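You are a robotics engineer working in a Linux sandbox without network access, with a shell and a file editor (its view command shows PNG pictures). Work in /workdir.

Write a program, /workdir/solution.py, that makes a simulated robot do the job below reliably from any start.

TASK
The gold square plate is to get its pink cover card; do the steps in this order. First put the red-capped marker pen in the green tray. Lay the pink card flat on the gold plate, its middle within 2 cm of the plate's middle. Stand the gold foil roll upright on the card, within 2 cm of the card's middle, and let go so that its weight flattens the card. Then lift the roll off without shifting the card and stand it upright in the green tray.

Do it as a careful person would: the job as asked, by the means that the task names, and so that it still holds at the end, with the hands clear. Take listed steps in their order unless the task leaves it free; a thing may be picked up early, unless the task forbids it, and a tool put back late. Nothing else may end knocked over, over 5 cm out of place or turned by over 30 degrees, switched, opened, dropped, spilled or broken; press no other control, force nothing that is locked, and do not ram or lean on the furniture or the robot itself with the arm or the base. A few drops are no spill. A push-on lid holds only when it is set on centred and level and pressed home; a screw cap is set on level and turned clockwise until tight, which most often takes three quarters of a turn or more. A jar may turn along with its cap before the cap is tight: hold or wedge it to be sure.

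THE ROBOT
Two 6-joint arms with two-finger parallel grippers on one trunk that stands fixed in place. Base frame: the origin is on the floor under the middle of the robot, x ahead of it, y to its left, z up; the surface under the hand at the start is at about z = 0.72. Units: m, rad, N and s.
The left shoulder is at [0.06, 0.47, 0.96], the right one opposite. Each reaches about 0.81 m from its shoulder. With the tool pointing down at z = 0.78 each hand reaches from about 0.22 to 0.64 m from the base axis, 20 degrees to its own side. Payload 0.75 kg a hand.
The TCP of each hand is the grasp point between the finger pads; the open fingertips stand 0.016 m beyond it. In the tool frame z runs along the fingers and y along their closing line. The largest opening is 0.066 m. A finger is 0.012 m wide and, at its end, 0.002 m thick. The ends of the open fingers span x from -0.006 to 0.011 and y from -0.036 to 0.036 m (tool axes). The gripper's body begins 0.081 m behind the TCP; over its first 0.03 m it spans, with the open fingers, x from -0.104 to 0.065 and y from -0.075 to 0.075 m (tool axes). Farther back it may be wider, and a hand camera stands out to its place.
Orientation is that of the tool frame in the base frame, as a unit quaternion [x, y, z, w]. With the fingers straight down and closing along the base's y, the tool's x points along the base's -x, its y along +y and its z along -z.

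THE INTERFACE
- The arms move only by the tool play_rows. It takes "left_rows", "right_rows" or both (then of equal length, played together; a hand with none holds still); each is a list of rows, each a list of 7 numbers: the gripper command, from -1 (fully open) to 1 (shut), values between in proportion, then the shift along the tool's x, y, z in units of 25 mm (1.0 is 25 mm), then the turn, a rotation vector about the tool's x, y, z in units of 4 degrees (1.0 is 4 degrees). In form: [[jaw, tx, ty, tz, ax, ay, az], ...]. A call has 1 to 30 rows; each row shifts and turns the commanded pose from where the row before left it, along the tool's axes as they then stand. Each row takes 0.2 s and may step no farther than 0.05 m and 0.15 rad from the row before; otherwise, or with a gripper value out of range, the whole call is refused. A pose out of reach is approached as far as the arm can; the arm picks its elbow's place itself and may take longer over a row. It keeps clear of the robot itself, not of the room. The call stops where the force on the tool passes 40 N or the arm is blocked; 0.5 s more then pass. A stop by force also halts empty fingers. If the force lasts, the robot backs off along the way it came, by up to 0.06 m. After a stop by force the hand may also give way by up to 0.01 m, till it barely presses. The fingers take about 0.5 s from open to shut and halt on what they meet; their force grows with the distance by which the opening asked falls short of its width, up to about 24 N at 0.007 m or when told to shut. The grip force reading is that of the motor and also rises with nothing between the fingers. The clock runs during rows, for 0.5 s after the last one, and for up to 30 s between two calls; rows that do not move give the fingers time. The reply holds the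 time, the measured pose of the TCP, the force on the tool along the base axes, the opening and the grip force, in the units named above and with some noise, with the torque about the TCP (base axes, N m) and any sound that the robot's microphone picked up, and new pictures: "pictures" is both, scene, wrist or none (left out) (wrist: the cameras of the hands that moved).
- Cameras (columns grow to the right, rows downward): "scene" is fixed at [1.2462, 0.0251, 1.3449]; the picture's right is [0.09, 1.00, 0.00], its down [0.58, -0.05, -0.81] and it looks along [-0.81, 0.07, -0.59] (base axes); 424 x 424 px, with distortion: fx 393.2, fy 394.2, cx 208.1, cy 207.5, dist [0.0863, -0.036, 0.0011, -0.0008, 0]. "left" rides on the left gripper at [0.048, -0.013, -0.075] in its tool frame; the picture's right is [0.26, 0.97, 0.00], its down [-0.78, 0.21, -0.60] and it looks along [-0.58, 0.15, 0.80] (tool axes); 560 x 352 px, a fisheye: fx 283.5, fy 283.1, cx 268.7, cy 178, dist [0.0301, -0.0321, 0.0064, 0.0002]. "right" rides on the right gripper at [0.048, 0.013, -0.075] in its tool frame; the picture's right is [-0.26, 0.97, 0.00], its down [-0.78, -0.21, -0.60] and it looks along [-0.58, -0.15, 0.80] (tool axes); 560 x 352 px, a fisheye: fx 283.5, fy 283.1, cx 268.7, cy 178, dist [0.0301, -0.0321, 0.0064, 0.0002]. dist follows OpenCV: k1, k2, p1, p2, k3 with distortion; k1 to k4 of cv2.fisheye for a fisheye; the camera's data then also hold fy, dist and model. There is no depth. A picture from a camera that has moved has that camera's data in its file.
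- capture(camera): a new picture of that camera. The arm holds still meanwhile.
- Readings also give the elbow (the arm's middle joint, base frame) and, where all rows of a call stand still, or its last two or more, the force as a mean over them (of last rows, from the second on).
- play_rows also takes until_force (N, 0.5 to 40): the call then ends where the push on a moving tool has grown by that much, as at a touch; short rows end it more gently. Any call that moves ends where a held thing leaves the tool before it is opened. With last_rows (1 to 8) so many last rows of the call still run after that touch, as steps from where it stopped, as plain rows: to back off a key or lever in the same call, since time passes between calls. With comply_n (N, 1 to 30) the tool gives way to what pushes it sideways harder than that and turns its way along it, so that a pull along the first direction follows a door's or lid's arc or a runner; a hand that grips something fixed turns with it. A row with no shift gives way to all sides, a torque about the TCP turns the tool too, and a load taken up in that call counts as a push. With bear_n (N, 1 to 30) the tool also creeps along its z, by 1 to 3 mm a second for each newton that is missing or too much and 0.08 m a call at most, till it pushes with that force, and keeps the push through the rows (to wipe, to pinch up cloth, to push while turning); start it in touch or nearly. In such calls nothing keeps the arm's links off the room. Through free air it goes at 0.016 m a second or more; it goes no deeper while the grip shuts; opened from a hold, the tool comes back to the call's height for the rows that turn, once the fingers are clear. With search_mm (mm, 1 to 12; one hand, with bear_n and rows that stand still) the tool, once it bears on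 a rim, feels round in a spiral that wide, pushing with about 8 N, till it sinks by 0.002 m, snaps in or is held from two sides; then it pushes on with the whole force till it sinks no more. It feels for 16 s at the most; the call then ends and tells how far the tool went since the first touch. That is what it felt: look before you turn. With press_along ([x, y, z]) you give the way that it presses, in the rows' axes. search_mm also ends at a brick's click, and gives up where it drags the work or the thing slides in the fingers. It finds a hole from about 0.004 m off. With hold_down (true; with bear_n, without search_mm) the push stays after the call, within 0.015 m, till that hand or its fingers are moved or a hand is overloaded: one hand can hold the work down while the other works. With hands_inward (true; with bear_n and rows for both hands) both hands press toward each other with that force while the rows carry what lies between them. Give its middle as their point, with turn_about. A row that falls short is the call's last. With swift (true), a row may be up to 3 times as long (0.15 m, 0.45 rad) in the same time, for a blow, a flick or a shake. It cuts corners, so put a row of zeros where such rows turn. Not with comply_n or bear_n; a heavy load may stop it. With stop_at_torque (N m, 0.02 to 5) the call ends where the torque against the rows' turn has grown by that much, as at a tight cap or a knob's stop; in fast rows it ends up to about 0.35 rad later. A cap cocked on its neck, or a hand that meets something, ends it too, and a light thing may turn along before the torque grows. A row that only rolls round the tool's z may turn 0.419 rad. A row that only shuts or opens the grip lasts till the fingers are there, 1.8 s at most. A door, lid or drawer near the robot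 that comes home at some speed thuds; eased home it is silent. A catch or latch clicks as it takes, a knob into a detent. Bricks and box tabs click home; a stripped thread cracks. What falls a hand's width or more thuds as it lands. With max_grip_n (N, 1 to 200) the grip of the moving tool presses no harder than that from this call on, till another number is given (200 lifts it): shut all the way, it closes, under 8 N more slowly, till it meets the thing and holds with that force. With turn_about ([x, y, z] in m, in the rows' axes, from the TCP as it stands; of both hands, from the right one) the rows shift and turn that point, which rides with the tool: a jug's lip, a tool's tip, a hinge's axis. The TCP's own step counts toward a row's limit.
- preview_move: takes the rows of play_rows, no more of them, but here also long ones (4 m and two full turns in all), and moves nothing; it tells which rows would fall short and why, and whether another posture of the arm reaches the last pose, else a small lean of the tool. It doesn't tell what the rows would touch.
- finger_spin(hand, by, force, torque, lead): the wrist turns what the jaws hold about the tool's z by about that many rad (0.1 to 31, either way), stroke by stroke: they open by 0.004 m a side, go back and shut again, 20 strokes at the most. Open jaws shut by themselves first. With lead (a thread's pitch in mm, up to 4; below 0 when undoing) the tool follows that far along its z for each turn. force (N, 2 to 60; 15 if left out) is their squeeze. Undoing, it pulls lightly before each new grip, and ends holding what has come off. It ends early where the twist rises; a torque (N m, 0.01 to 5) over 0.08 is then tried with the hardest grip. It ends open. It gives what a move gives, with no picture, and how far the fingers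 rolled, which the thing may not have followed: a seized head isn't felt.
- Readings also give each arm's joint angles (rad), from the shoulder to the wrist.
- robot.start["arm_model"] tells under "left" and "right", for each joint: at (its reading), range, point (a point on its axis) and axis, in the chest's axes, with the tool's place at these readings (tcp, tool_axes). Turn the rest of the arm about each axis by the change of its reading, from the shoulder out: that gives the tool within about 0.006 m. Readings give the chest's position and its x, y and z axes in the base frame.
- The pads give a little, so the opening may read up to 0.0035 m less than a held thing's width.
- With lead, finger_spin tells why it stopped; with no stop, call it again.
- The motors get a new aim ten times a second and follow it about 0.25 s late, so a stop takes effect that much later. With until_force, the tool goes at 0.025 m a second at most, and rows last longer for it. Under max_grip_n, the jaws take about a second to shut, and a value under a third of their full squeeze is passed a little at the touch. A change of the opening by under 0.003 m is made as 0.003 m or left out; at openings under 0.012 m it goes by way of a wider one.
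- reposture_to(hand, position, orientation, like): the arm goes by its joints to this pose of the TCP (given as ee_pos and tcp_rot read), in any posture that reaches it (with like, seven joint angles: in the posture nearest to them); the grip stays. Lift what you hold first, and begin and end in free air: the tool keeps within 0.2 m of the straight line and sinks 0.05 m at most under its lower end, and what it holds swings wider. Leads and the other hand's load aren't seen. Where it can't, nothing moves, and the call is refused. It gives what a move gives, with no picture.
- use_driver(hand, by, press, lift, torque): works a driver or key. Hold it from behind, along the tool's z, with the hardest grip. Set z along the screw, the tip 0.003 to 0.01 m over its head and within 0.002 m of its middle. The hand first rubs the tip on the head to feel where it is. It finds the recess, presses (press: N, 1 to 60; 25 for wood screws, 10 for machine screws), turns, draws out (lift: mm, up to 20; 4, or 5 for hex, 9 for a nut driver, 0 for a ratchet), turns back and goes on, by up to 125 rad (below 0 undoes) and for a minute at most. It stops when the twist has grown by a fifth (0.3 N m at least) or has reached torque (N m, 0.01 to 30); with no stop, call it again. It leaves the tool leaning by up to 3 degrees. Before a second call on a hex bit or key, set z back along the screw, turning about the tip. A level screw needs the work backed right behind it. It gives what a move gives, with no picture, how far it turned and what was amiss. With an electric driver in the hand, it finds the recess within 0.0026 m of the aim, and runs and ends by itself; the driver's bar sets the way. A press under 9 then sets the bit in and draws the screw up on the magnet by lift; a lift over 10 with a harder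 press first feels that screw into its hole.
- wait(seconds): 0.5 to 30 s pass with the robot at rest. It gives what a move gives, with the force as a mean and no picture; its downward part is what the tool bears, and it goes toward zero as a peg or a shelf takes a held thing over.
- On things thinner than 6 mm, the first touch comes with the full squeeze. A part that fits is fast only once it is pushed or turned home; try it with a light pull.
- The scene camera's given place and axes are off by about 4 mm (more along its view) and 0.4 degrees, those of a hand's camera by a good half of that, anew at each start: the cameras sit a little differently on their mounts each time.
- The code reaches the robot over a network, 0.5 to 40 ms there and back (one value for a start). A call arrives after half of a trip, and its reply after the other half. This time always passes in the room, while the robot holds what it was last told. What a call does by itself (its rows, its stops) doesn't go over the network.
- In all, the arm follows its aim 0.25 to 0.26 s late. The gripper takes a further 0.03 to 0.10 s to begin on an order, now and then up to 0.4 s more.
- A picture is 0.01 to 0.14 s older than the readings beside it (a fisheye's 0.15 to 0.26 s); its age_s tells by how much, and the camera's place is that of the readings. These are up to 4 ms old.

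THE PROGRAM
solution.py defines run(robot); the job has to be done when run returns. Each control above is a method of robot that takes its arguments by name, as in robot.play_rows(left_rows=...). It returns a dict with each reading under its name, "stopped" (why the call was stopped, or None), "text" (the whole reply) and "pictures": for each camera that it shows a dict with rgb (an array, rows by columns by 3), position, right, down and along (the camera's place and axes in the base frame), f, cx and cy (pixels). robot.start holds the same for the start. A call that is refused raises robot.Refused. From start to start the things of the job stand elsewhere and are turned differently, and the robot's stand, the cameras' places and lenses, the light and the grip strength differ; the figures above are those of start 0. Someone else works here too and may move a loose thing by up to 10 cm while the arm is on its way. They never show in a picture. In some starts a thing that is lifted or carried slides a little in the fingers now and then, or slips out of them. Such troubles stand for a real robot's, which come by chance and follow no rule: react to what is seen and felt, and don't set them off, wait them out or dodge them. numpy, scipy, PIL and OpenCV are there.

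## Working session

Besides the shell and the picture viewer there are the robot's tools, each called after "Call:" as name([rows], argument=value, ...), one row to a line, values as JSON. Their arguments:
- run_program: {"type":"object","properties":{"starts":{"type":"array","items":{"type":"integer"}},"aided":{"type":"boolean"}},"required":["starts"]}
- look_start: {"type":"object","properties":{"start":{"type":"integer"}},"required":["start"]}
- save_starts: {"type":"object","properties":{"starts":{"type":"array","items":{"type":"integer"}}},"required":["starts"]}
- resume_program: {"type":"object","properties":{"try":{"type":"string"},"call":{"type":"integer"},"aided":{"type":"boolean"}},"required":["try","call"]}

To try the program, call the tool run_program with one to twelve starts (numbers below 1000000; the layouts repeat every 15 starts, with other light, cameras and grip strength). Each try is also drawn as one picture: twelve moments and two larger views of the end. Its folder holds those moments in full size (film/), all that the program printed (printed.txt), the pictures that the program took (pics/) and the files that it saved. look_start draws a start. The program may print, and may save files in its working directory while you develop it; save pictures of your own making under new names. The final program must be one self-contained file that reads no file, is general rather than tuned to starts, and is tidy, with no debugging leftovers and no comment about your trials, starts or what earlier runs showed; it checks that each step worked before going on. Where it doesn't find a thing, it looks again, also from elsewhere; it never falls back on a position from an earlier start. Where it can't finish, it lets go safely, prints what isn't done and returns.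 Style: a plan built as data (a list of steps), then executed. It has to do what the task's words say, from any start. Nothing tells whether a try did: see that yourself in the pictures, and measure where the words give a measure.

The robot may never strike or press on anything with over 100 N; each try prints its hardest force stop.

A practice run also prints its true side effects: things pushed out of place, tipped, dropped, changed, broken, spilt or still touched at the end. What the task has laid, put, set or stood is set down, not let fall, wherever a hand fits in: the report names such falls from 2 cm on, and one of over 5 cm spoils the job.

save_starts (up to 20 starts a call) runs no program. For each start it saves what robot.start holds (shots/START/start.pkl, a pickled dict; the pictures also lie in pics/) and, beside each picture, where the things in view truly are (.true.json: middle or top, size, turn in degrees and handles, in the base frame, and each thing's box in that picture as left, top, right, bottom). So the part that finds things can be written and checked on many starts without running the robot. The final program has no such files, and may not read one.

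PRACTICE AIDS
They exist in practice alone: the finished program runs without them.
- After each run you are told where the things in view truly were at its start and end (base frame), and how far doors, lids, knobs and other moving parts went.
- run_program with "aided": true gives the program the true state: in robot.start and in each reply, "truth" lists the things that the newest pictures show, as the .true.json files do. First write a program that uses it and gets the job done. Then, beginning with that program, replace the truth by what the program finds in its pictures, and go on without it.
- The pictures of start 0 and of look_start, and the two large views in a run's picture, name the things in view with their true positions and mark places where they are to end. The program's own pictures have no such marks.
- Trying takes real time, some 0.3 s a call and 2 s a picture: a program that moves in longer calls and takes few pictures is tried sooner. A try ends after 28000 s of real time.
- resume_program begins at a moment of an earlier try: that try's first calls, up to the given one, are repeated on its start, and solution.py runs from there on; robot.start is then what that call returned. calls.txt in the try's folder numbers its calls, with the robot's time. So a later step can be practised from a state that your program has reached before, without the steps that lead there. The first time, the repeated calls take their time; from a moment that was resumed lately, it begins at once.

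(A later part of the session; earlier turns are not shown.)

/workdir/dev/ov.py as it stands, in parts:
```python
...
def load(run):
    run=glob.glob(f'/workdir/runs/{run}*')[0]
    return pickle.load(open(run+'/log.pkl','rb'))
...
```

Call:
run_program(starts=[0,3,4,5], aided=true)

```text
start 0: the program ran to its end; ended at 247 s after 175 calls; force stops 0; side effects: marked tray was pushed out of place; picture: runs/010_start0/film.png
truly, at the start (base frame, m): marker pen middle [0.412, 0.123, 0.729], turned -124.0 degrees; tray middle [0.675, -0.142, 0.737], turned 137.0 degrees; lot card middle [0.684, 0.324, 0.804], turned -85.0 degrees; blanking plate middle [0.612, 0.085, 0.724], turned 34.0 degrees; foil roll middle [0.684, 0.324, 0.761], turned -85.0 degrees; dusty plate middle [0.75, 0.15, 0.724], turned 180.0 degrees
truly, at the end (base frame, m): marker pen middle [0.624, -0.185, 0.732], turned -159.0 degrees; tray middle [0.648, -0.214, 0.737], turned 140.0 degrees; lot card middle [0.61, 0.083, 0.73], turned -81.0 degrees; blanking plate middle [0.612, 0.085, 0.724], turned 34.0 degrees; foil roll middle [0.655, -0.281, 0.765], turned -72.0 degrees
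f [ 4.4 10.2 -0.7] [-2.8  1.9  3.8] loc [-1.4  1.1  0.3]
  145 208.4 travel 0.0s left to [ 310.  470. 1000.] dip 90 err [-0.9  1.6  5.5] [ 0.4 -2.2 -0.1] q [0.04, -0.36, 2.12, -0.05, 1.35, -0.03] w 65.7
  146 208.4 look 0.1s tray[6,6,1] card[5,5,0] roll[7,6,1] plate[3,9,1] pen[6,5,1]
Next: stand the roll in the tray
  148 217.1 travel 0.0s right to [453. -18. 847.] dip 52 err [-1.5  2.2  0.6] [ 0.2 -0.5  0. ] q [1.05, 0.75, 1.28, -0.74, 0.86, 1.5] w 65.7
  150 217.1 look 0.4s tray[6,5,1] card[6,8,0] roll[6,6,0] plate[5,7,1] pen[8,4,1] | right off [ 9.4 -0.1  0.6] [-3.1 -0.3  1.2] loc [-1.7  0.8  2. ]
  152 217.1 look 0.3s tray[6,5,1] card[6,8,0] roll[6,6,0] plate[4,7,0] pen[9,4,1] | right off [8.5 0.  0.9] [-3.1 -0.3  1.2] loc [-2.3  0.9  2.3]
  155 221.2 move right to [473. -18. 820.] err [1.3 1.4 1.1] [ 0.4 -0.   0. ] w 65.7/0.0 play [-14.  -7.  21.   0.]
  157 221.2 look 0.4s tray[6,4,1] card[6,8,0] roll[4,5,0] plate[4,7,0] pen[10,6,1] | right off [ 8.  -0.5  0.5] [-3.1 -0.4  1. ] loc [-2.4  0.5  2. ]
  158 223.6 move right to [499. -19. 784.] err [-0.6 -0.6 -1.4] [-0.2  0.2 -0.3] w 65.7/0.1 play [-11.  -7.  22.  -1.]
  160 223.6 look 0.3s tray[7,5,1] card[6,13,0] roll[4,5,0] plate[4,8,0] pen[6,5,1] | right off [ 7.  -1.5  1.1] [-2.6 -0.3  1. ] loc [-2.9 -0.2  2.5]
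  161 225.5 jaw 0 -> 55.2/24.0
  162 227.6 move right to [499. -20. 808.] err [-0.2 -0.4  2.5] [-0.   0.2 -0.5] w 55.2/24.4 play [ 1. -5. 48.  4.]
  164 227.6 look 0.3s tray[6,5,1] card[6,7,0] roll![4,5,23] plate[4,6,0] pen[6,4,1] | right off [ 8.1 -1.1 -0.2] [-2.7 -0.1  0.8] loc [-1.8  0.1  1.4] | slid [ 2.9 -0.4 -0.9] [ 0.8 -0.6 -0.8] tilt 1
  165 232.4 travel 0.0s right to [ 682. -163.  814.] dip 53 err [-0.   2.9  3.8] [ 0.8 -0.4 -0.3] q [0.54, 1.03, 0.84, -0.42, 0.7, 0.81] w 55.2
  167 232.4 look 0.3s tray[5,6,1] card[5,5,0] roll![7,5,20] plate[6,5,0] pen[6,5,1] | right off [8.8 2.1 1.1] [-2.6  0.3  0.9] loc [0.7 1.7 3.9] | slid [ 5.8 -0.6  2.7] [ 0.1 -4.4 -0.2] tilt 2
  171 236.6 move right to [ 682. -162.  805.] err [2.  3.9 7.9] [ 0.5 -1.1  0.5] w 55.2/24.1 play [-31. -15.  33.  -5.]
  172 239.0 move right to [ 682. -162.  789.] err [ 6.2  3.2 22.9] [ 0.6 -1.9  0.2] w 55.2/23.8 play [-31. -15.  33.  -5.]
the right arm stopped: out of reach
  174 246.9 travel 0.0s right to [ 310. -470. 1000.] dip 90 err [-12.6 -16.1 -52.7] [ 0.6 -1.3 -0.2] q [-0.11, -0.37, 2.34, 0.03, 1.13, -0.09] w 66.0
  175 246.9 look 0.6s tray[7,7,1] card[5,5,0] roll[7,8,0] plate[6,5,0] pen[7,5,1]
The job is done.

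start 3: the program ran to its end; ended at 215 s after 163 calls; force stops 0; side effects: none; picture: runs/010_start3/film.png
truly, at the start (base frame, m): marker pen middle [0.432, 0.061, 0.729], turned -77.0 degrees; tray middle [0.618, -0.148, 0.737], turned -70.0 degrees; lot card middle [0.652, 0.302, 0.804], turned -34.0 degrees; blanking plate middle [0.58, 0.181, 0.724], turned 118.0 degrees; foil roll middle [0.652, 0.302, 0.761], turned -34.0 degrees
truly, at the end (base frame, m): marker pen middle [0.603, -0.146, 0.733], turned -83.0 degrees; tray middle [0.618, -0.148, 0.737], turned -70.0 degrees; lot card middle [0.58, 0.178, 0.73], turned -40.0 degrees; blanking plate middle [0.58, 0.181, 0.724], turned 118.0 degrees; foil roll middle [0.662, -0.208, 0.765], turned -95.0 degrees
.36] w 66.0
  137 182.7 look 0.3s tray[6,1,1] card[4,1,0] roll[2,0,0] plate[4,0,1] pen[5,2,0] | right off [ 5.9 -3.8  5.5] [-0.3  3.  -0.8] loc [-0.7 -0.2  3.4]
  138 184.3 move right to [470. -35. 847.] err [-1.5  4.1  3.8] [0.6 0.1 0.3] w 66.0/0.1 play [-13.  -3.  29.   7.]
  140 184.3 look 0.4s tray[6,0,1] card[4,0,0] roll[2,0,0] plate[4,-1,1] pen[5,2,0] | right off [ 6.4 -3.1  5.8] [-0.2  3.1 -0.7] loc [-0.3 -0.   3.5]
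  141 186.4 move right to [470. -13. 820.] err [ 0.4 -1.3 -0.5] [-0.4 -0.1  0.2] w 66.0/0.1 play [-13.  -4.  29.   6.]
  143 186.4 look 0.3s tray[6,0,1] card[4,1,0] roll[2,1,0] plate[3,0,1] pen[5,2,0] | right off [ 6.9 -3.1  4.8] [-0.3  3.2 -0.8] loc [-0.1 -0.1  2.6]
  144 188.8 move right to [470.  15. 784.] err [-0.2  0.7 -0.2] [-0.1 -0.1  0.2] w 66.0/0.0 play [-11.  -6.  30.   2.]
  146 188.8 look 0.3s tray[5,0,1] card[3,0,0] roll[3,1,1] plate[4,0,1] pen[5,1,0] | right off [ 7.8 -3.7  2.5] [-0.6  3.1 -0.8] loc [ 0.4 -0.5  0.8]
  147 190.1 move right to [471.  16. 784.] err [-0.8  0.7 -1.5] [0.1 0.2 0.1] w 66.0/0.1 play [-10.  -7.  33.   1.]
  148 191.7 jaw 0 -> 55.2/33.0
  149 193.2 move right to [469.  16. 809.] err [1.1 0.8 8.9] [ 0.2 -0.6  0.3] w 55.2/32.8 play [-1. -5. 51.  7.]
  151 193.2 look 0.3s tray[5,0,1] card[4,0,0] roll![3,2,2] plate[4,-1,1] pen[5,2,0] | right off [ 7.6 -3.6  2.2] [-0.4  3.  -0.6] loc [ 0.3 -0.1  0.5] | slid [ 0.3 -0.3  1.1] [-0.4  3.8  0.3] tilt 0
  152 198.0 travel 0.0s right to [ 664. -212.  813.] dip 48 err [-0.7 -0.2  1.3] [0.4 0.1 0.2] q [0.26, 0.96, 1.04, 0.81, 0.76, -1.4] w 54.1
  154 198.0 look 0.3s tray[5,2,1] card[3,0,0] roll![5,3,2] plate[4,0,1] pen[5,2,0] | right off [ 7.5 -0.5  2.4] [ 1.6  2.5 -0.4] loc [0.5 0.7 0.2] | slid [ 1.1 -0.5  1.4] [-0.6  4.5  0.4] tilt 4
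  155 199.8 move right to [ 664. -209.  800.] err [0.7 0.6 1.6] [ 0.4 -0.2 -0.4] w 54.1/29.8 play [-5. -0. 49. 10.]
  156 201.7 move right to [ 664. -209.  784.] err [1.4 2.3 4.9] [ 0.6 -0.3 -0.4] w 54.1/29.4 play [-5. -0. 49. 10.]
  158 206.2 move right to [ 645. -247.  833.] err [-1.4  0.1 -1. ] [ 0.6  0.4 -0. ] w 66.0/0.1 play [-9. -4. 34.  3.]
  160 206.2 look 0.4s tray[5,1,1] card[4,0,0] roll[4,1,0] plate[4,0,1] pen[5,3,0] | right off [ 7.1 -0.2  4.4] [ 1.6  1.9 -0.2] loc [0.1 0.6 1.3]
  162 215.4 travel 0.0s right to [ 310. -470. 1000.] dip 90 err [-0.4 -0.3  3.8] [ 1.1 -1.4 -0.3] q [-0.01, -0.39, 2.16, 0.01, 1.32, -0.04] w 66.0
  163 215.4 look 0.1s tray[5,0,1] card[3,0,0] roll[4,3,1] plate[4,0,1] pen[5,3,0]
The job is done.

start 4: the program ran to its end; ended at 227 s after 168 calls; force stops 0; side effects: none; picture: runs/010_start4/film.png
truly, at the start (base frame, m): marker pen middle [0.552, 0.132, 0.729], turned 28.0 degrees; tray middle [0.451, -0.213, 0.737], turned -1.0 degrees; lot card middle [0.728, 0.325, 0.804], turned -121.0 degrees; blanking plate middle [0.545, -0.017, 0.724], turned 89.0 degrees; foil roll middle [0.728, 0.325, 0.761], turned -121.0 degrees
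truly, at the end (base frame, m): marker pen middle [0.465, -0.196, 0.733], turned -14.0 degrees; tray middle [0.45, -0.213, 0.737], turned -1.0 degrees; lot card middle [0.548, -0.013, 0.73], turned -162.0 degrees; blanking plate middle [0.545, -0.017, 0.724], turned 89.0 degrees; foil roll middle [0.399, -0.229, 0.765], turned 155.0 degrees
 err [-4.3  6.1  0.9] [ 0.5 -0.1  0.1] q [0.95, 0.77, 1.2, -0.66, 0.72, 1.15] w 66.0
  138 189.8 look 0.3s tray[2,7,1] card[4,11,0] roll[-1,10,0] plate[1,8,1] pen[-1,9,0] | right off [ 4.9 -1.2  0.5] [-0.2  1.  -2.7] loc [-0.5 -0.3  0.4]
  140 189.8 look 0.3s tray[2,7,1] card[4,11,0] roll[-1,10,0] plate[1,8,1] pen[-1,9,0] | right off [ 5.1 -1.5  0.6] [-0.1  1.1 -2.6] loc [-0.3 -0.5  0.6]
  142 193.2 move right to [521. -11. 831.] err [-1.2  1.3  0.1] [-0.2  0.2  0.3] w 66.0/0.0 play [-11.  -5.  22.   4.]
  144 193.2 look 0.3s tray[2,6,1] card[3,10,0] roll[-1,10,0] plate[1,8,1] pen[0,10,0] | right off [ 4.6 -1.  -0.7] [-0.3  1.5 -2.6] loc [-0.5 -0.  -0.3]
  145 195.5 move right to [548.  -7. 795.] err [0.4 1.  1.6] [ 0.2 -0.2 -0.2] w 66.0/0.0 play [-10.  -7.  22.  -0.]
  147 195.5 look 0.3s tray[2,5,1] card[2,9,0] roll[-1,10,0] plate[0,8,1] pen[0,10,0] | right off [ 5.2  0.  -0.8] [-0.5  2.3 -2.7] loc [-0.2  0.9 -0. ]
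  151 198.9 move right to [548.  -7. 795.] err [ 0.7 -0.2  0.9] [ 0.  -0.2 -0.1] w 66.0/0.1 play [ -1. -16.  42.  -4.]
  152 200.4 jaw 0 -> 55.0/33.1
  153 202.1 move right to [550.  -6. 822.] err [ 1.5  2.9 12. ] [ 1.1 -0.3 -0.4] w 55.0/32.7 play [  9. -17.  63.  -8.]
  155 202.1 look 0.3s tray[1,6,1] card[0,9,0] roll![-1,9,-1] plate[-1,8,1] pen[0,11,0] | right off [ 6.4 -0.2 -1.2] [-0.4  2.  -2.5] loc [ 0.8  0.6 -0.1] | slid [ 1.9  0.2 -0.9] [ 0.2 -0.6 -0.2] tilt 1
  156 208.0 travel 0.0s right to [ 397. -227.  815.] dip 52 err [1.5 0.9 6.3] [ 1.4 -0.9 -0. ] q [0.92, 0.51, 1.85, -0.77, 1.02, 2.27] w 55.0
  158 208.0 look 0.4s tray[2,8,1] card[-1,9,0] roll![1,9,0] plate[-1,8,1] pen[2,11,0] | right off [5.  0.1 3.9] [-1.3 -0.3 -2.7] loc [-0.4  0.3  0.1] | slid [ 1.3  0.3 -0.5] [ 0.6 -1.1 -0.5] tilt 2
  160 210.6 move right to [ 397. -224.  802.] err [-0.5  1.   0.9] [ 0.5 -0.1  0.3] w 55.0/33.5 play [-16.  -1.  51.  12.]
  161 212.6 move right to [ 397. -224.  786.] err [2.6 2.  3.7] [ 0.  -0.3  0.2] w 55.0/33.1 play [-16.  -1.  51.  12.]
  163 217.4 move right to [ 374. -192.  840.] err [ 2.2 -1.4  4.8] [ 1.  -0.9 -0.4] w 65.9/0.0 play [ -6. -12.  31.   4.]
  165 217.4 look 0.4s tray[1,9,1] card[-1,9,0] roll[1,9,0] plate[0,8,1] pen[3,10,0] | right off [5.1 0.6 4.8] [-1.3  0.2 -2.7] loc [0.2 0.6 1.1]
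  167 227.3 travel 0.0s right to [ 310. -470. 1000.] dip 90 err [-4.   1.6  0.2] [ 0.8 -0.3 -0. ] q [-0.03, -0.39, 2.17, 0.0, 1.31, -0.05] w 65.9
  168 227.3 look 0.1s tray[3,8,1] card[-1,9,0] roll[3,12,1] plate[0,8,1] pen[0,9,0]
The job is done.

start 5: the program ran to its end; ended at 257 s after 199 calls; force stops 0; side effects: none; picture: runs/010_start5/film.png
truly, at the start (base frame, m): marker pen middle [0.506, 0.268, 0.729], turned -133.0 degrees; tray middle [0.601, -0.199, 0.737], turned -34.0 degrees; lot card middle [0.596, 0.418, 0.804], turned 143.0 degrees; blanking plate middle [0.491, 0.129, 0.724], turned 31.0 degrees; foil roll middle [0.596, 0.418, 0.761], turned 143.0 degrees
truly, at the end (base frame, m): marker pen middle [0.599, -0.169, 0.733], turned 160.0 degrees; tray middle [0.6, -0.199, 0.737], turned -34.0 degrees; lot card middle [0.491, 0.127, 0.73], turned 108.0 degrees; blanking plate middle [0.491, 0.129, 0.724], turned 31.0 degrees; foil roll middle [0.637, -0.247, 0.765], turned 61.0 degrees
-9,9,0] plate[-9,11,1] pen[-5,6,0] | right off [-9.6 10.7  9.7] [ 3.8  2.6 -3.6] loc [-0.3  1.6  3.5]
  173 229.0 move right to [427. -41. 860.] err [-2.6  3.  -4.2] [-0.   0.2  0.1] w 65.9/0.1 play [-8. -5. 28.  1.]
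  175 229.0 look 0.3s tray[-6,9,1] card[-8,10,0] roll[-9,9,1] plate[-8,13,1] pen[-5,6,0] | right off [-9.4 10.7 10.8] [ 3.5  2.7 -3.7] loc [-0.5  1.6  4.3]
  176 231.1 move right to [433. -30. 827.] err [-0.7 -0.8  0.7] [-0.3  0.2 -0.1] w 65.9/0.0 play [-9. -6. 27.  0.]
  178 231.1 look 0.4s tray[-5,9,1] card[-8,10,0] roll[-9,10,1] plate[-9,12,1] pen[-5,6,0] | right off [-9.9 10.5 10.8] [ 3.5  2.5 -4. ] loc [-1.2  1.6  4.3]
  179 233.5 move right to [441. -16. 784.] err [ 0.7 -0.9  0.3] [-0.   0.2  0. ] w 65.9/0.1 play [-9. -6. 27. -1.]
  181 233.5 look 0.3s tray[-6,8,1] card[-10,12,0] roll[-9,11,1] plate[-8,12,1] pen[-6,6,0] | right off [-9.   9.2  9.6] [ 3.6  2.3 -4. ] loc [-1.1  0.7  3.1]
  184 236.2 move right to [441. -15. 784.] err [-1.4 -0.1 -1.2] [-0.2  0.2  0.2] w 65.9/0.1 play [-10.  -4.  27.   2.]
  185 237.7 jaw 0 -> 54.9/32.7
  186 239.2 move right to [439. -15. 809.] err [0.8 1.1 5.7] [ 0.5 -0.2  0.2] w 54.9/33.6 play [-0. -2. 46.  7.]
  188 239.2 look 0.3s tray[-6,9,1] card[-10,12,0] roll![-9,10,0] plate[-8,12,1] pen[-6,5,0] | right off [-9.3  9.5  8.9] [ 3.8  2.4 -3.5] loc [-0.6  0.7  2.2] | slid [ 1.1 -0.4 -1. ] [ 0.5  0.3 -0.2] tilt 0
  189 243.7 travel 0.0s right to [ 629. -235.  812.] dip 70 err [0.1 1.  0.4] [ 0.3  0.3 -0.1] q [0.38, 0.92, 1.0, -0.02, 0.9, -0.12] w 54.9
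  191 243.7 look 0.3s tray[-5,7,1] card[-10,12,0] roll![-7,8,0] plate[-8,13,1] pen[-5,6,0] | right off [-7.6  5.   6.3] [ 4.6  0.4 -3.2] loc [-0.1 -1.2  0.1] | slid [ 0.8 -0.4 -0.7] [-0.3 -0.5 -0. ] tilt 1
  192 245.1 move right to [ 630. -237.  799.] err [-0.3 -1.6 -1. ] [ 0.3  0.2 -0.2] w 54.9/33.4 play [ 1. -3. 47.  4.]
  193 246.8 move right to [ 630. -237.  783.] err [ 1.6 -0.5  3.8] [ 0.3 -0.4 -0.4] w 54.9/33.6 play [ 1. -3. 47.  4.]
  195 251.5 move right to [ 612. -247.  848.] err [-1.   0.8 -4.6] [0.2 0.5 0.4] w 65.9/0.0 play [-7. -5. 33.  2.]
  197 251.5 look 0.4s tray[-5,6,1] card[-10,12,0] roll[-6,7,0] plate[-8,13,1] pen[-7,6,0] | right off [-6.5  5.9  5.4] [ 4.3  0.6 -3.5] loc [ 1.  -1.  -0.5]
  198 256.6 travel 0.0s right to [ 310. -470. 1000.] dip 90 err [-1.5 -4.2  3.5] [ 0.4 -1.2 -0.3] q [-0.02, -0.32, 2.11, -0.06, 1.35, -0.05] w 65.9
  199 256.6 look 0.1s tray[-5,8,1] card[-10,12,0] roll[-7,6,1] plate[-8,13,1] pen[-6,6,0]
The job is done.
```

```bash
cd /workdir && cut -c1-260 runs/010_start0/printed.txt | head -150; tail -12 runs/010_start0/calls.txt | cut -c1-300
```

```text
    1   3.1 travel 0.0s left to [ 310.  470. 1000.] dip 90 err [ 0.2 -0.2  5.7] [-0.3 -1.8 -0.1] q [-0.0, -0.36, 2.12, 0.0, 1.35, -0.0] w 66.0
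    2   8.1 travel 0.0s right to [ 310. -470. 1000.] dip 90 err [ 0.2 -0.5  3.3] [ 1.  -1.1  0.2] q [-0.02, -0.35, 2.12, 0.02, 1.35, -0.02] w 66.0
    3   8.1 look 0.6s tray[6,6,1] card[4,4,0] roll[4,4,1] plate[6,5,1] pen[10,3,0]
Next: put the marker pen in the tray
    5  16.6 travel 0.0s right to [386.  72. 808.] dip 58 err [0.7 3.5 8.2] [ 0.4 -1.   0.3] q [1.04, 0.82, 1.22, -0.08, 0.53, 0.12] w 66.0
    7  16.6 look 0.3s tray[6,4,1] card[4,4,0] roll[4,5,0] plate[7,6,1] pen[8,2,0] | right off [11.  -1.2 -7.1] [-2.3 -0.5  1.7] loc [ 0.9  0.4 -0.5]
    8  18.2 move right to [384.  71. 808.] err [-0.1 -0.  -5.8] [-0.6  0.1  0.3] w 39.9/0.2 play [ -4. -13.  31.   1.]
   10  18.2 look 0.2s tray[6,4,1] card[4,4,0] roll[3,5,0] plate[7,7,1] pen[8,4,1] | right off [11.3 -1.7 -7. ] [-2.3 -0.4  1.7] loc [ 0.9  0.2 -0.5]
   10  18.2 jaw 40 -> 39.9/0.2
   11  19.4 move right to [386.  72. 808.] err [-0.6 -0.6 -3.2] [-0.3  0.1  0.1] w 39.9/0.1 play [ -2. -13.  35.   0.]
the pen is no longer where it was
   13  26.7 travel 0.0s right to [ 310. -470. 1000.] dip 90 err [-3.2  4.   1.7] [ 1.5 -1.   0.2] q [-0.02, -0.41, 2.17, 0.04, 1.34, 0.01] w 39.9
   15  27.9 look 0.1s tray[6,6,1] card[4,4,0] roll[4,4,1] plate[6,5,1] pen[10,5,1]
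Next: put the marker pen in the tray
   16  35.1 travel 0.0s right to [431.  46. 808.] dip 58 err [-1.8  3.2  4.3] [ 0.7  0.3 -0.8] q [0.94, 0.8, 1.26, 0.18, 0.49, -0.24] w 66.0
   18  35.1 look 0.3s tray[6,5,1] card[4,4,0] roll[3,5,0] plate[7,6,1] pen[8,4,1] | right off [ 9.9 -0.3 -6.6] [-2.  -0.   2.1] loc [ 0.7  0.4 -0.2]
   20  35.1 look 0.3s tray[6,4,1] card[4,4,0] roll[3,5,0] plate[7,6,1] pen[8,4,1] | right off [10.  -0.2 -6.4] [-2.   0.   2.1] loc [ 0.7  0.5 -0.1]
   23  39.0 move right to [439.  61. 779.] err [-0.   1.4  1.7] [ 0.1  0.1 -0.2] w 39.9/0.0 play [-12. -10.  22.  -2.]
   25  39.0 look 0.2s tray[6,4,1] card[4,4,0] roll[4,5,1] plate[7,6,1] pen[8,3,1] | right off [ 9.9 -0.1 -5.2] [-1.8 -0.1  2.2] loc [0.6 0.7 0.6]
   27  42.4 move right to [449.  82. 741.] err [ 0.8 -1.5 -0.4] [-0.   0.3 -0.1] w 39.9/0.0 play [-12.  -9.  22.  -0.]
   29  42.4 look 0.2s tray[6,6,1] card[4,4,0] roll[3,5,1] plate[6,5,1] pen[9,4,1] | right off [10.8 -1.  -6.2] [-1.8  0.1  2.1] loc [1.1 0.3 0. ]
   31  44.5 move right to [449.  83. 741.] err [-1.  -0.1 -1.1] [-0.2  0.1  0.1] w 39.9/0.1 play [-12.  -5.  23.   2.]
   32  46.8 jaw 0 -> 15.6/23.9
   33  48.3 move right to [447.  84. 766.] err [ 0.3 -0.1 -7.5] [-0.2 -0.   0. ] w 15.6/24.0 play [ -6. -11.  34.  -1.]
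   35  48.3 look 0.3s tray[6,6,1] card[4,4,0] roll[5,4,1] plate[6,6,1] pen![9,3,0] | right off [10.1 -1.7 -6.6] [-1.7  0.1  2. ] loc [ 0.5 -0.1 -0.3] | slid [ 1.2 -0.1  0.5] [0.2 0.6 0.3] tilt 37
   36  53.5 travel 0.0s right to [ 653. -112.  769.] dip 58 err [-1.4  2.   1.1] [0.3 0.4 0.1] q [0.6, 1.1, 0.81, -0.23, 0.67, 0.48] w 15.6
   38  53.5 look 0.3s tray[8,6,1] card[4,4,0] roll[4,4,1] plate[5,5,1] pen![5,2,1] | right off [ 7.2 -0.1 -2.3] [-2.1  0.2  1.1] loc [-1.2  1.   2.3] | slid [ 1.7 -0.1  2.1] [0.1 2.  0. ] tilt 37
   42  57.8 move right to [ 653. -113.  758.] err [ 0.1 -0.  -0.5] [ 0.4  0.2 -0.2] w 15.6/24.1 play [  2. -15.  46.  -5.]
   43  59.5 move right to [ 653. -113.  745.] err [ 0.8 -0.   4.7] [ 0.1 -0.4 -0. ] w 15.6/24.1 play [  2. -15.  46.  -5.]
   44  61.7 jaw 40 -> 39.6/0.1
   45  64.6 move right to [ 619. -123.  802.] err [-1.5 -0.1 -7.4] [0.1 0.8 0.1] w 39.6/0.0 play [-7. -6. 32.  1.]
   47  64.6 look 0.2s tray[6,5,1] card[4,4,0] roll[3,4,1] plate[6,5,1] pen[7,4,1] | right off [ 7.9  1.7 -2.7] [-2.2  0.1  1. ] loc [-1.   1.9  1.7]
   48  70.8 travel 0.0s right to [ 310. -470. 1000.] dip 90 err [0.3 0.7 1.6] [ 1.  -1.2 -0.1] q [-0.04, -0.39, 2.16, 0.03, 1.33, -0.02] w 39.6
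   50  72.0 look 0.1s tray[6,6,1] card[4,4,0] roll[4,4,1] plate[6,5,1] pen[6,5,1]
Next: lay the card on the plate
   55  91.8 travel 0.0s left to [631. 459. 838.] dip 11 err [ -6.6  -4.3 -12.4] [ 0.2  2.1 -1.2] q [-0.32, 1.03, 1.26, -1.68, -1.38, 2.48] w 66.0
   57  91.8 look 0.3s tray[6,6,1] card[4,3,0] roll[3,5,0] plate[6,5,1] pen[6,5,1] | left off [ 4.5 16.4  8.7] [-2.8  0.4  2.5] loc [0.2 0.3 0.1]
   59  94.1 move left to [630. 457. 838.] err [-1.7 -1.6 -5.4] [-0.1  0.6 -0.1] w 66.0/0.0 play [14. -1. 45. 11.]
   61  94.1 look 0.3s tray[6,6,1] card[5,3,0] roll[4,5,1] plate[6,5,1] pen[6,5,1] | left off [ 3.7 15.9  6.9] [-2.6  0.6  2.4] loc [-0.2  0.3 -0.5]
   63  97.0 move left to [646. 426. 831.] err [ 0.4 -0.1  0.4] [ 0. -0. -0.] w 66.0/0.0 play [10. -3. 43.  9.]
   65  97.0 look 0.3s tray[6,6,1] card[4,3,0] roll[3,5,1] plate[6,5,1] pen[6,5,1] | left off [ 4.8 16.4  8.9] [-2.7  0.8  2.4] loc [0.2 0.3 0.3]
   66  99.3 move left to [663. 386. 823.] err [-0.6  0.9  0.8] [-0.1 -0.2  0.1] w 66.0/0.2 play [ 7. -1. 42. 13.]
   68  99.3 look 0.3s tray[6,6,1] card[4,3,0] roll[3,6,1] plate[6,5,1] pen[6,5,1] | left off [ 5.8 15.6  8.7] [-2.8  1.   2.4] loc [ 0.3 -0.2  0.3]
   69 101.2 jaw 0 -> 1.5/24.2
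   70 102.8 move left to [664. 387. 849.] err [-0.5 -0.1 -4.5] [ 0.   0.6 -0.1] w 1.5/24.1 play [11. -5. 49. 12.]
   72 102.8 look 0.3s tray[6,6,1] card![6,4,2] roll[4,5,1] plate[6,5,1] pen[6,5,1] | left off [ 5.2 15.2 10.3] [-2.9  1.1  2.4] loc [ 0.2 -0.3  1. ] | slid [-0.2 -0.   1.7] [-0.1  0.  -0.2] tilt 11
   73 107.5 travel 0.0s left to [590. 139. 808.] dip 24 err [0.  0.  1.3] [ 0.  -0.2  0.2] q [0.4, 0.88, 1.5, -1.25, -0.66, 2.16] w 1.5
   75 107.5 look 0.3s tray[4,5,1] card![6,4,-1] roll[6,4,1] plate[5,6,1] pen[7,4,1] | left off [10.2 13.4  5.8] [-2.6  1.8  4.3] loc [ 0.7  0.1 -0.2] | slid [ 2.4 -0.4 -0.5] [-0.   0.7 -0.4] tilt 26
   76 109.2 move left to [592. 139. 794.] err [0.2 0.2 0.2] [-0.1  0.1  0.2] w 1.5/23.4 play [ 7. -2. 47. 14.]
   77 110.8 move left to [592. 139. 782.] err [0.8 0.  0.6] [-0.2  0.   0.2] w 1.5/24.1 play [ 7. -2. 47. 14.]
   79 116.1 move left to [562. 195. 783.] err [ 1.3  1.  -2.5] [0.  0.1 0.3] w 66.0/0.0 play [10. -4. 47. 12.]
   81 116.1 look 0.3s tray[5,6,1] card[6,5,0] roll[6,4,1] plate[5,6,1] pen[6,5,1] | left off [ 9.2 13.1  5.5] [-2.4  1.6  4.8] loc [-0.  -0.1  0.1]
   85 131.9 travel 0.0s left to [ 310.  470. 1000.] dip 90 err [-1.6 -2.1  4.9] [-0.5 -1.2 -0.1] q [0.03, -0.34, 2.11, -0.04, 1.36, -0.04] w 66.0
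   86 131.9 look 0.1s tray[6,6,1] card[5,5,0] roll[6,4,1] plate[5,6,1] pen[6,5,1]
Next: stand the roll on the card
   88 139.9 travel 0.0s left to [657. 367. 847.] dip 52 err [-0.5 -1.8 -1.2] [ 0.2  0.1 -0.7] q [0.04, 0.78, 1.24, 0.66, 0.8, -1.32] w 66.0
   90 139.9 look 0.3s tray[6,6,1] card[5,2,0] roll[5,5,1] plate[5,5,1] pen[6,5,1] | left off [ 4.5 11.7  7.4] [-2.4  0.1  4.2] loc [0.6 0.2 1.2]
   92 139.9 look 0.3s tray[6,6,1] card[5,2,0] roll[5,5,1] plate[5,4,1] pen[6,5,1] | left off [ 4.9 11.8  7.7] [-2.3  0.1  4.2] loc [0.8 0.1 1.4]
   93 142.3 move left to [670. 352. 820.] err [-1.1  0.9 -1.2] [-0.1  0.4  0.3] w 66.0/0.0 play [ 8. -5. 38. 11.]
   95 142.3 look 0.3s tray[6,6,1] card[6,1,0] roll[5,6,1] plate[6,4,1] pen[6,5,1] | left off [ 5.1 11.8  7.7] [-2.3  0.   4.2] loc [ 0.5 -0.2  1.3]
   96 144.7 move left to [688. 331. 784.] err [-0.2  0.1  0.1] [ 0.2 -0.  -0.2] w 66.0/0.1 play [ 7. -5. 38. 11.]
   98 144.7 look 0.3s tray[6,6,1] card[5,4,0] roll[4,6,1] plate[6,5,1] pen[6,5,1] | left off [ 5.5 11.9  5.2] [-2.1  0.7  4.1] loc [ 0.4 -0.3 -0.7]
  101 147.4 move left to [687. 331. 784.] err [ 0.1 -0.3 -0.7] [ 0.2  0.1 -0. ] w 66.0/0.0 play [ 16. -10.  57.   9.]
  102 149.0 jaw 0 -> 55.2/24.2
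  103 150.5 move left to [687. 330. 808.] err [-0.5  0.5  8.2] [ 0.2 -0.4 -0.2] w 55.2/23.8 play [25. -7. 74. 14.]
  105 150.5 look 0.3s tray[6,6,1] card[5,3,0] roll![4,7,-1] plate[5,6,1] pen[6,5,1] | left off [ 5.2 11.7  5.7] [-2.6  0.5  4.2] loc [ 0.4 -0.3 -0.4] | slid [1.1 0.8 0.6] [-0.1  0.6  0.2] tilt 0
  106 154.3 travel 0.0s left to [614.  87. 821.] dip 52 err [ 0.2 -0.6  6.6] [-0.3 -0.5  0.2] q [0.54, 0.96, 0.96, 0.46, 0.68, -0.84] w 55.2
  108 154.3 look 0.3s tray[6,6,1] card[6,4,0] roll![6,5,-1] plate[6,5,1] pen[6,4,1] | left off [ 7.5 10.9  4.6] [-2.5  1.4  3.8] loc [-0.4  0.9 -0.7] | slid [0.1 1.3 0.5] [ 0.5  2.3 -0.2] tilt 0
  110 157.1 move left to [613.  89. 807.] err [ 1.  -1.5  0.2] [-0.4 -0.3 -0.1] w 55.2/23.7 play [15. -5. 70. 18.]
  111 159.0 move left to [613.  89. 791.] err [ 1.1 -1.   4.9] [-0.6 -0.2  0.2] w 55.2/23.7 play [15. -5. 70. 18.]
  113 163.7 move left to [591. 124. 840.] err [-0.6 -0.2  1.7] [-0.1 -0.   0. ] w 66.0/0.1 play [14. -7. 53. 10.]
  115 163.7 look 0.3s tray[7,5,1] card[6,4,0] roll[5,6,0] plate[7,6,1] pen[6,5,1] | left off [ 6.8 11.3  5.5] [-2.3  1.3  4. ] loc [-0.9  0.8  0.2]
  117 171.4 travel 0.0s left to [ 310.  470. 1000.] dip 90 err [-2.1 -0.6  5.5] [-0.2 -1.7 -0.3] q [0.03, -0.35, 2.12, -0.03, 1.36, -0.03] w 66.0
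  118 171.4 look 0.1s tray[6,6,1] card[6,5,0] roll[6,6,0] plate[7,6,1] pen[6,5,1]
Next: stand the roll in the tray
  119 178.2 travel 0.0s left to [568.  96. 858.] dip 52 err [ 0.2 -1.3  3.5] [-0.3 -0.2 -0.1] q [0.76, 0.77, 1.21, -0.6, 0.66, 0.89] w 66.0
  121 178.2 look 0.3s tray[2,3,1] card[7,7,0] roll[5,7,0] plate[7,5,1] pen[8,4,1] | left off [ 5. 10.  1.] [-2.8  1.2  4.2] loc [ 0.1 -0.1  0.1]
  123 178.2 look 0.3s tray[3,4,1] card[7,7,0] roll[5,7,0] plate[7,5,1] pen[9,5,1] | left off [4.9 9.7 1.1] [-2.8  1.2  4.4] loc [ 0.  -0.3  0.1]
  124 180.7 move left to [588.  93. 831.] err [-0.7 -1.1 -0.2] [-0.7  0.2  0.1] w 66.0/0.2 play [10. -1. 51. 13.]
  126 180.7 look 0.3s tray[6,5,1] card[6,7,0] roll[4,6,0] plate[7,5,1] pen[8,4,1] | left off [ 5.  10.6  0.8] [-2.8  1.4  4.1] loc [-0.2  0.1 -0.3]
  127 183.0 move left to [615.  88. 795.] err [-0.5  0.5 -1. ] [ 0.5  0.4 -0.1] w 66.0/0.0 play [12. -3. 52.  8.]
  129 183.0 look 0.3s tray[6,5,1] card[6,6,0] roll[5,6,0] plate[7,5,1] pen[7,5,1] | left off [ 5.4 10.8  0. ] [-2.8  1.1  3.8] loc [-0.   0.1 -1. ]
  130 184.5 move left to [616.  87. 795.] err [-0.4 -0.   0.3] [-0.   0.1  0.1] w 66.0/0.0 play [12. -3. 52.  8.]
  131 186.0 jaw 0 -> 54.9/23.8
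  132 187.8 move left to [615.  87. 821.] err [ 1.4 -1.5 11.4] [-0.9 -0.8 -0.1] w 54.9/24.3 play [21.  3. 71. 21.]
  134 187.8 look 0.4s tray[1,3,1] card[5,6,0] roll![6,6,-2] plate[7,5,1] pen[8,5,1] | left off [ 5.9 10.9 -1. ] [-3.2  1.   4. ] loc [ 0.5  0.3 -2. ] | slid [-0.5  0.8  0.1] [ 0.   2.5 -0.2] tilt 1
  135 191.1 travel 0.0s left to [496. -15. 809.] dip 50 err [1.7 1.7 4.3] [-0.4 -0.   0.3] q [1.0, 0.96, 1.01, -0.75, 0.78, 1.18] w 54.9
  137 191.1 look 0.3s tray[7,5,1] card[5,6,0] roll![7,5,0] plate[4,5,1] pen[7,5,1] | left off [ 6.5  9.4 -2.5] [-2.8  1.9  3.4] loc [-0.   0.3 -1.6] | slid [-0.6  1.   0.2] [ 0.2  2.2 -0.4] tilt 2
  138 192.9 move left to [496. -15. 796.] err [1.3 0.8 0.6] [-0.1  0.   0.3] w 54.9/23.8 play [14.  6. 68. 21.]
  139 194.9 move left to [496. -15. 780.] err [ 0.1 -5.8  4.9] [-0.9 -0.4 -0.3] w 54.9/24.0 play [14.  6. 68. 21.]
  141 199.7 move left to [455. -13. 835.] err [1.8 0.9 0.1] [ 0.1 -0.1  0.3] w 65.7/0.1 play [13. -7. 54.  7.]
  143 199.7 look 0.3s tray[6,4,1] card[6,10,0] roll[4,6,0] plate[3,9,1] pen[9,4,1] | left off [ 4.4 10.2 -0.7] [-2.8  1.9  3.8] loc [-1.4  1.1  0.3]
  145 208.4 travel 0.0s left to [ 310.  470. 1000.] dip 90 err [-0.9  1.6  5.5] [ 0.4 -2.2 -0.1] q [0.04, -0.36, 2.12, -0.05, 1.35, -0.03] w 65.7
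  146 208.4 look 0.1s tray[6,6,1] card[5,5,0] roll[7,6,1] plate[3,9,1] pen[6,5,1]
Next: stand the roll in the tray
  148 217.1 travel 0.0s right to [453. -18. 847.] dip 52 err [-1.5  2.2  0.6] [ 0.2 -0.5  0. ] q [1.05, 0.75, 1.28, -0.74, 0.86, 1.5] w 65.7
  150 217.1 look 0.4s tray[6,5,1] card[6,8,0] roll[6,6,0] plate[5,7,1] pen[8,4,1] | right off [ 9.4 -0.1  0.6] [-3.1 -0.3  1.2] loc [-1.7  0.8  2. ]
  152 217.1 look 0.3s tray[6,5,1] card[6,8,0] roll[6,6,0] plate[4,7,0] pen[9,4,1] | right off [8.5 0.  0.9] [-3.1 -0.3  1.2] loc [-2.3  0.9  2.3]
  155 221.2 move right to [473. -18. 820.] err [1.3 1.4 1.1] [ 0.4 -0.   0. ] w 65.7/0.0 play [-14.  -7.  21.   0.]
  157 221.2 look 0.4s tray[6,4,1] card[6,8,0] roll[4,5,0] plate[4,7,0] pen[10,6,1] | right off [ 8.  -0.5  0.5] [-3.1 -0.4  1. ] loc [-2.4  0.5  2. ]
  158 223.6 move right to [499. -19. 784.] err [-0.6 -0.6 -1.4] [-0.2  0.2 -0.3] w 65.7/0.1 play [-11.  -7.  22.  -1.]
  160 223.6 look 0.3s tray[7,5,1] card[6,13,0] roll[4,5,0] plate[4,8,0] pen[6,5,1] | right off [ 7.  -1.5  1.1] [-2.6 -0.3  1. ] loc [-2.9 -0.2  2.5]
  161 225.5 jaw 0 -> 55.2/24.0
  162 227.6 move right to [499. -20. 808.] err [-0.2 -0.4  2.5] [-0.   0.2 -0.5] w 55.2/24.4 play [ 1. -5. 48.  4.]
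  164 227.6 look 0.3s tray[6,5,1] card[6,7,0] roll![4,5,23] plate[4,6,0] pen[6,4,1] | right off [ 8.1 -1.1 -0.2] [-2.7 -0.1  0.8] loc [-1.8  0.1  1.4] | slid [ 2.9 -0.4 -0.9] [ 0.8 -0.6 -0.8] tilt 1
  165 232.4 travel 0.0s right to [ 682. -163.  814.] dip 53 err [-0.   2.9  3.8] [ 0.8 -0.4 -0.3] q [0.54, 1.03, 0.84, -0.42, 0.7, 0.81] w 55.2
  167 232.4 look 0.3s tray[5,6,1] card[5,5,0] roll![7,5,20] plate[6,5,0] pen[6,5,1] | right off [8.8 2.1 1.1] [-2.6  0.3  0.9] loc [0.7 1.7 3.9] | slid [ 5.8 -0.6  2.7] [ 0.1 -4.4 -0.2] tilt 2
  171 236.6 move right to [ 682. -162.  805.] err [2.  3.9 7.9] [ 0.5 -1.1  0.5] w 55.2/24.1 play [-31. -15.  33.  -5.]
  172 239.0 move right to [ 682. -162.  789.] err [ 6.2  3.2 22.9] [ 0.6 -1.9  0.2] w 55.2/23.8 play [-31. -15.  33.  -5.]
the right arm stopped: out of reach
  174 246.9 travel 0.0s right to [ 310. -470. 1000.] dip 90 err [-12.6 -16.1 -52.7] [ 0.6 -1.3 -0.2] q [-0.11, -0.37, 2.34, 0.03, 1.13, -0.09] w 66.0
  175 246.9 look 0.6s tray[7,7,1] card[5,5,0] roll[7,8,0] plate[6,5,0] pen[7,5,1]
The job is done.
164 227.7 s capture
165 232.4 s play_rows
166 232.4 s capture
167 232.5 s capture
168 234.2 s play_rows
169 234.9 s play_rows
170 235.7 s play_rows
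171 236.6 s play_rows
172 239.0 s play_rows
173 240.6 s play_rows
174 246.9 s play_rows
175 246.9 s capture
```

View /workdir/runs/010_start0/film.png

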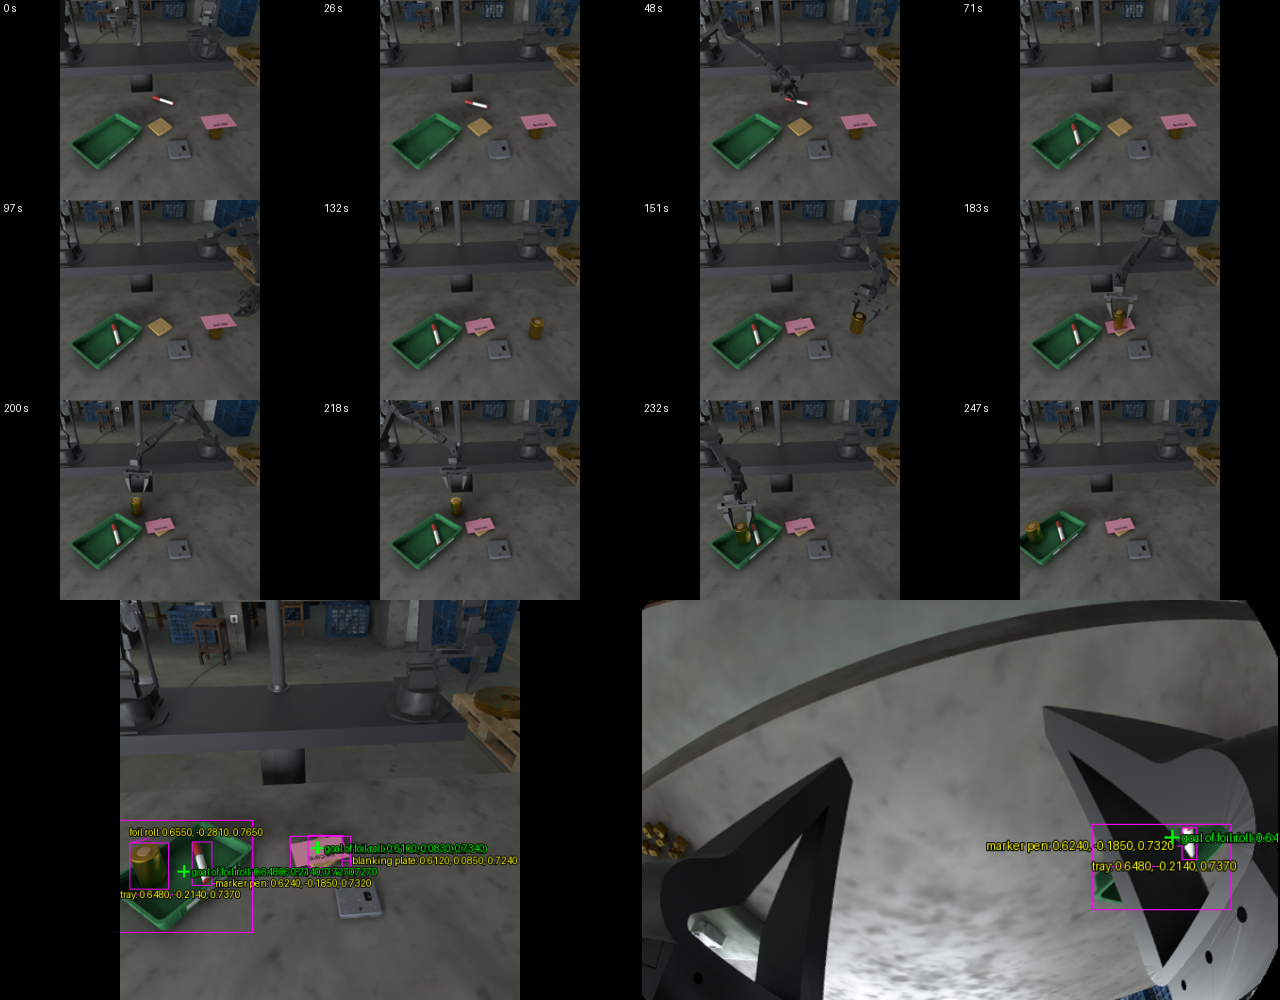

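```bash
cd /workdir && cat dev/multi.py dev/replay.py; python3 - <<'E'
import pickle, numpy as np
np.set_printoptions(linewidth=200, suppress=True, precision=3)
L=pickle.load(open('runs/010_start0/log.pkl','rb'))['log']
for i in list(range(161,175)):
    e=L[i-1]; r=e['reply']
    tr={t['name']:t for t in r.get('truth') or []}
    print(i,e['name'],r['stopped'], r['right_ee_pos'], r['right_ft_force'], r['right_width'], tr.get('foil roll',{}).get('centre'))
print(L[171]['reply']['text'][:1500])
print(L[172]['reply']['text'][:1500])
print(np.array(L[172]['kw']['right_rows']))
E
```

```text
"""multi.py RUN:idx,idx ... : replayed looks, plain and labelled side by side"""
import sys; args=sys.argv[1:]
exec(open('/workdir/dev/replay.py').read().split("if __name__=='__main__':\n    if sys.argv[1]=='-q'")[0])
_tile=tile; ALL=[]
def tile(views,things,tag,labels=False):
    ALL.extend([_tile(views,things,RUN[4:]+' '+tag,False),_tile(views,things,tag,True)]); return ALL[-1]
for a in args:
    RUN,idx=a.split(':'); idx=[int(i) for i in idx.split(',')]; os.environ['UPTO']=str(max(idx)); replay(RUN,idx,False)
sheet(ALL)
"""replay.py RUN [idx...] : run today's perception on a logged try; errors against the truth. Draws the given looks."""
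exec(open('/workdir/dev/ov.py').read().split("if __name__")[0])
import time
N={'tray':'tray','card':'lot card','roll':'foil roll','plate':'blanking plate','pen':'marker pen'}
def replay(run,show=(),verbose=True):
    D=load(run); L=D['log']; pics={}; views=[]
    rb=types.SimpleNamespace(start=D['start'],capture=lambda camera:dict(pictures={camera:pics[camera]}))
    job=Job(rb); A={a.side:a for a in job.arms}; T={t['name']:t for t in D['start'].get('truth') or []}; tiles=[]; shut={'left':False,'right':False}; rows=[]
    for name in ('scene_view','hand_view'):
        def spy(*a,f=getattr(job,name)):
            v=f(*a); views.append((v,pics[a[0].side if a else 'scene'])); return v
        setattr(job,name,spy)
    for i,l in enumerate(L[:int(os.environ.get('UPTO',999))],1):
        r=l['reply']; T.update({t['name']:t for t in r.get('truth') or []}); pics.update(r.get('pictures') or {})
        for side,a in A.items():
            if side+'_rows' in l['kw']:
                now=l['kw'][side+'_rows'][-1][0]>0.999
                if now and not shut[side]:
                    m=next((k['model'] for k in L[i:] if 'model' in k),{}); n=m.get('load') and m['load'][0]
                    if n:
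                        inside=seated(n,a.pose.inv()@job.things[n]); job.load=Load(a,n,inside,inside); job.doubtful.add(n)
                if shut[side] and not now and job.load:
                    job.forget_load()
                shut[side]=now
            if side+'_width' in r and (side+'_rows' in l['kw'] or l['kw'].get('hand')==side): a.read(r)
        if 'model' not in l: continue
        if not l['model'].get('load') and job.load: job.forget_load()
        arm=A.get(l['kw']['camera']); views.clear(); t0=time.time(); note=''
        try: job.look(arm)
        except Trouble as e: note=' TROUBLE '+str(e)
        out=f'{i:3d} {time.time()-t0:.1f}s'; errs={n:(p.p-T[N[n]]['centre'])*1000 for n,p in job.things.items() if N[n] in T}
        if i<6 or not rows: base=dict(errs); mid=np.median(list(errs.values()),0)*[1,1,0] if errs else 0
        worst=0
        for n,e in errs.items():
            e=e-mid; out+=f" {n}{'!' if n in job.doubtful else ''}{e.round().astype(int).tolist()}".replace(', ',','); worst=max(worst,norm(e))
        if arm:
            e=arm.pose.offset(arm.chain(arm.q)[2]); out+=f' | {arm.side[0]} {e[:3]*1000} {np.degrees(e[3:])} loc {arm.error[8:11]*1000}'
        if job.load:
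            e=job.load.inside.offset(job.load.gripped); n=job.load.name; out+=f" | slid {e[:3]*1000} {np.degrees(e[3:])} tilt {np.degrees(np.arccos(abs(job.things[n].R[2,2]))):.0f}/{T.get(N[n],{}).get('tilt')}"
        flag=worst>9 or note or job.doubtful-{job.load and job.load.name} or (job.load and (norm(e[:3])>0.005 or norm(e[3:])>deg(5)))
        rows.append(out)
        if (verbose or flag) and i<=int(os.environ.get('UPTO',999)): print(out+note)
        if i in show: tiles.append(tile([(setattr(v,'camera',arm.pose@v.mount) if v.mount else None,(v,p))[1] for v,p in views],job.things,str(i),bool(os.environ.get('L'))))
    if tiles: sheet(tiles,per=2 if len(tiles)>1 else 1)
if __name__=='__main__':
    if sys.argv[1]=='-q':
        for run in sys.argv[2:]: print('==',run); replay(os.path.basename(run.rstrip('/')),verbose=False)
    else: replay(sys.argv[1],[int(a) for a in sys.argv[2:]],not sys.argv[2:])
161 play_rows None [0.4912, -0.0177, 0.7826] [-13.4, -17.3, 5.5] 0.0552 [0.497, -0.025, 0.762]
162 play_rows None [0.4916, -0.0186, 0.8099] [1.8, 3.8, -10.7] 0.0552 [0.495, -0.025, 0.763]Traceback (most recent call last):
  File "<stdin>", line 7, in <module>
KeyError: 'right_ee_pos'
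```

```bash
cd /workdir && python3 dev/multi.py 010_start0:160,164,167 2>&1 | tail -5
```

```text
164 0.3s tray[0,1,1] card[0,3,0] roll![-1,0,23] plate[-2,1,0] pen[1,0,1] | r [ 8.1 -1.1 -0.2] [-2.7 -0.1  0.8] loc [-1.8  0.1  1.4] | slid [ 2.9 -0.4 -0.9] [ 0.8 -0.6 -0.8] tilt 1/1
167 0.3s tray[-1,1,1] card[-1,1,0] roll![1,1,20] plate[0,0,0] pen[1,0,1] | r [8.8 2.1 1.1] [-2.6  0.3  0.9] loc [0.7 1.7 3.9] | slid [ 5.8 -0.6  2.7] [ 0.1 -4.4 -0.2] tilt 5/2
```

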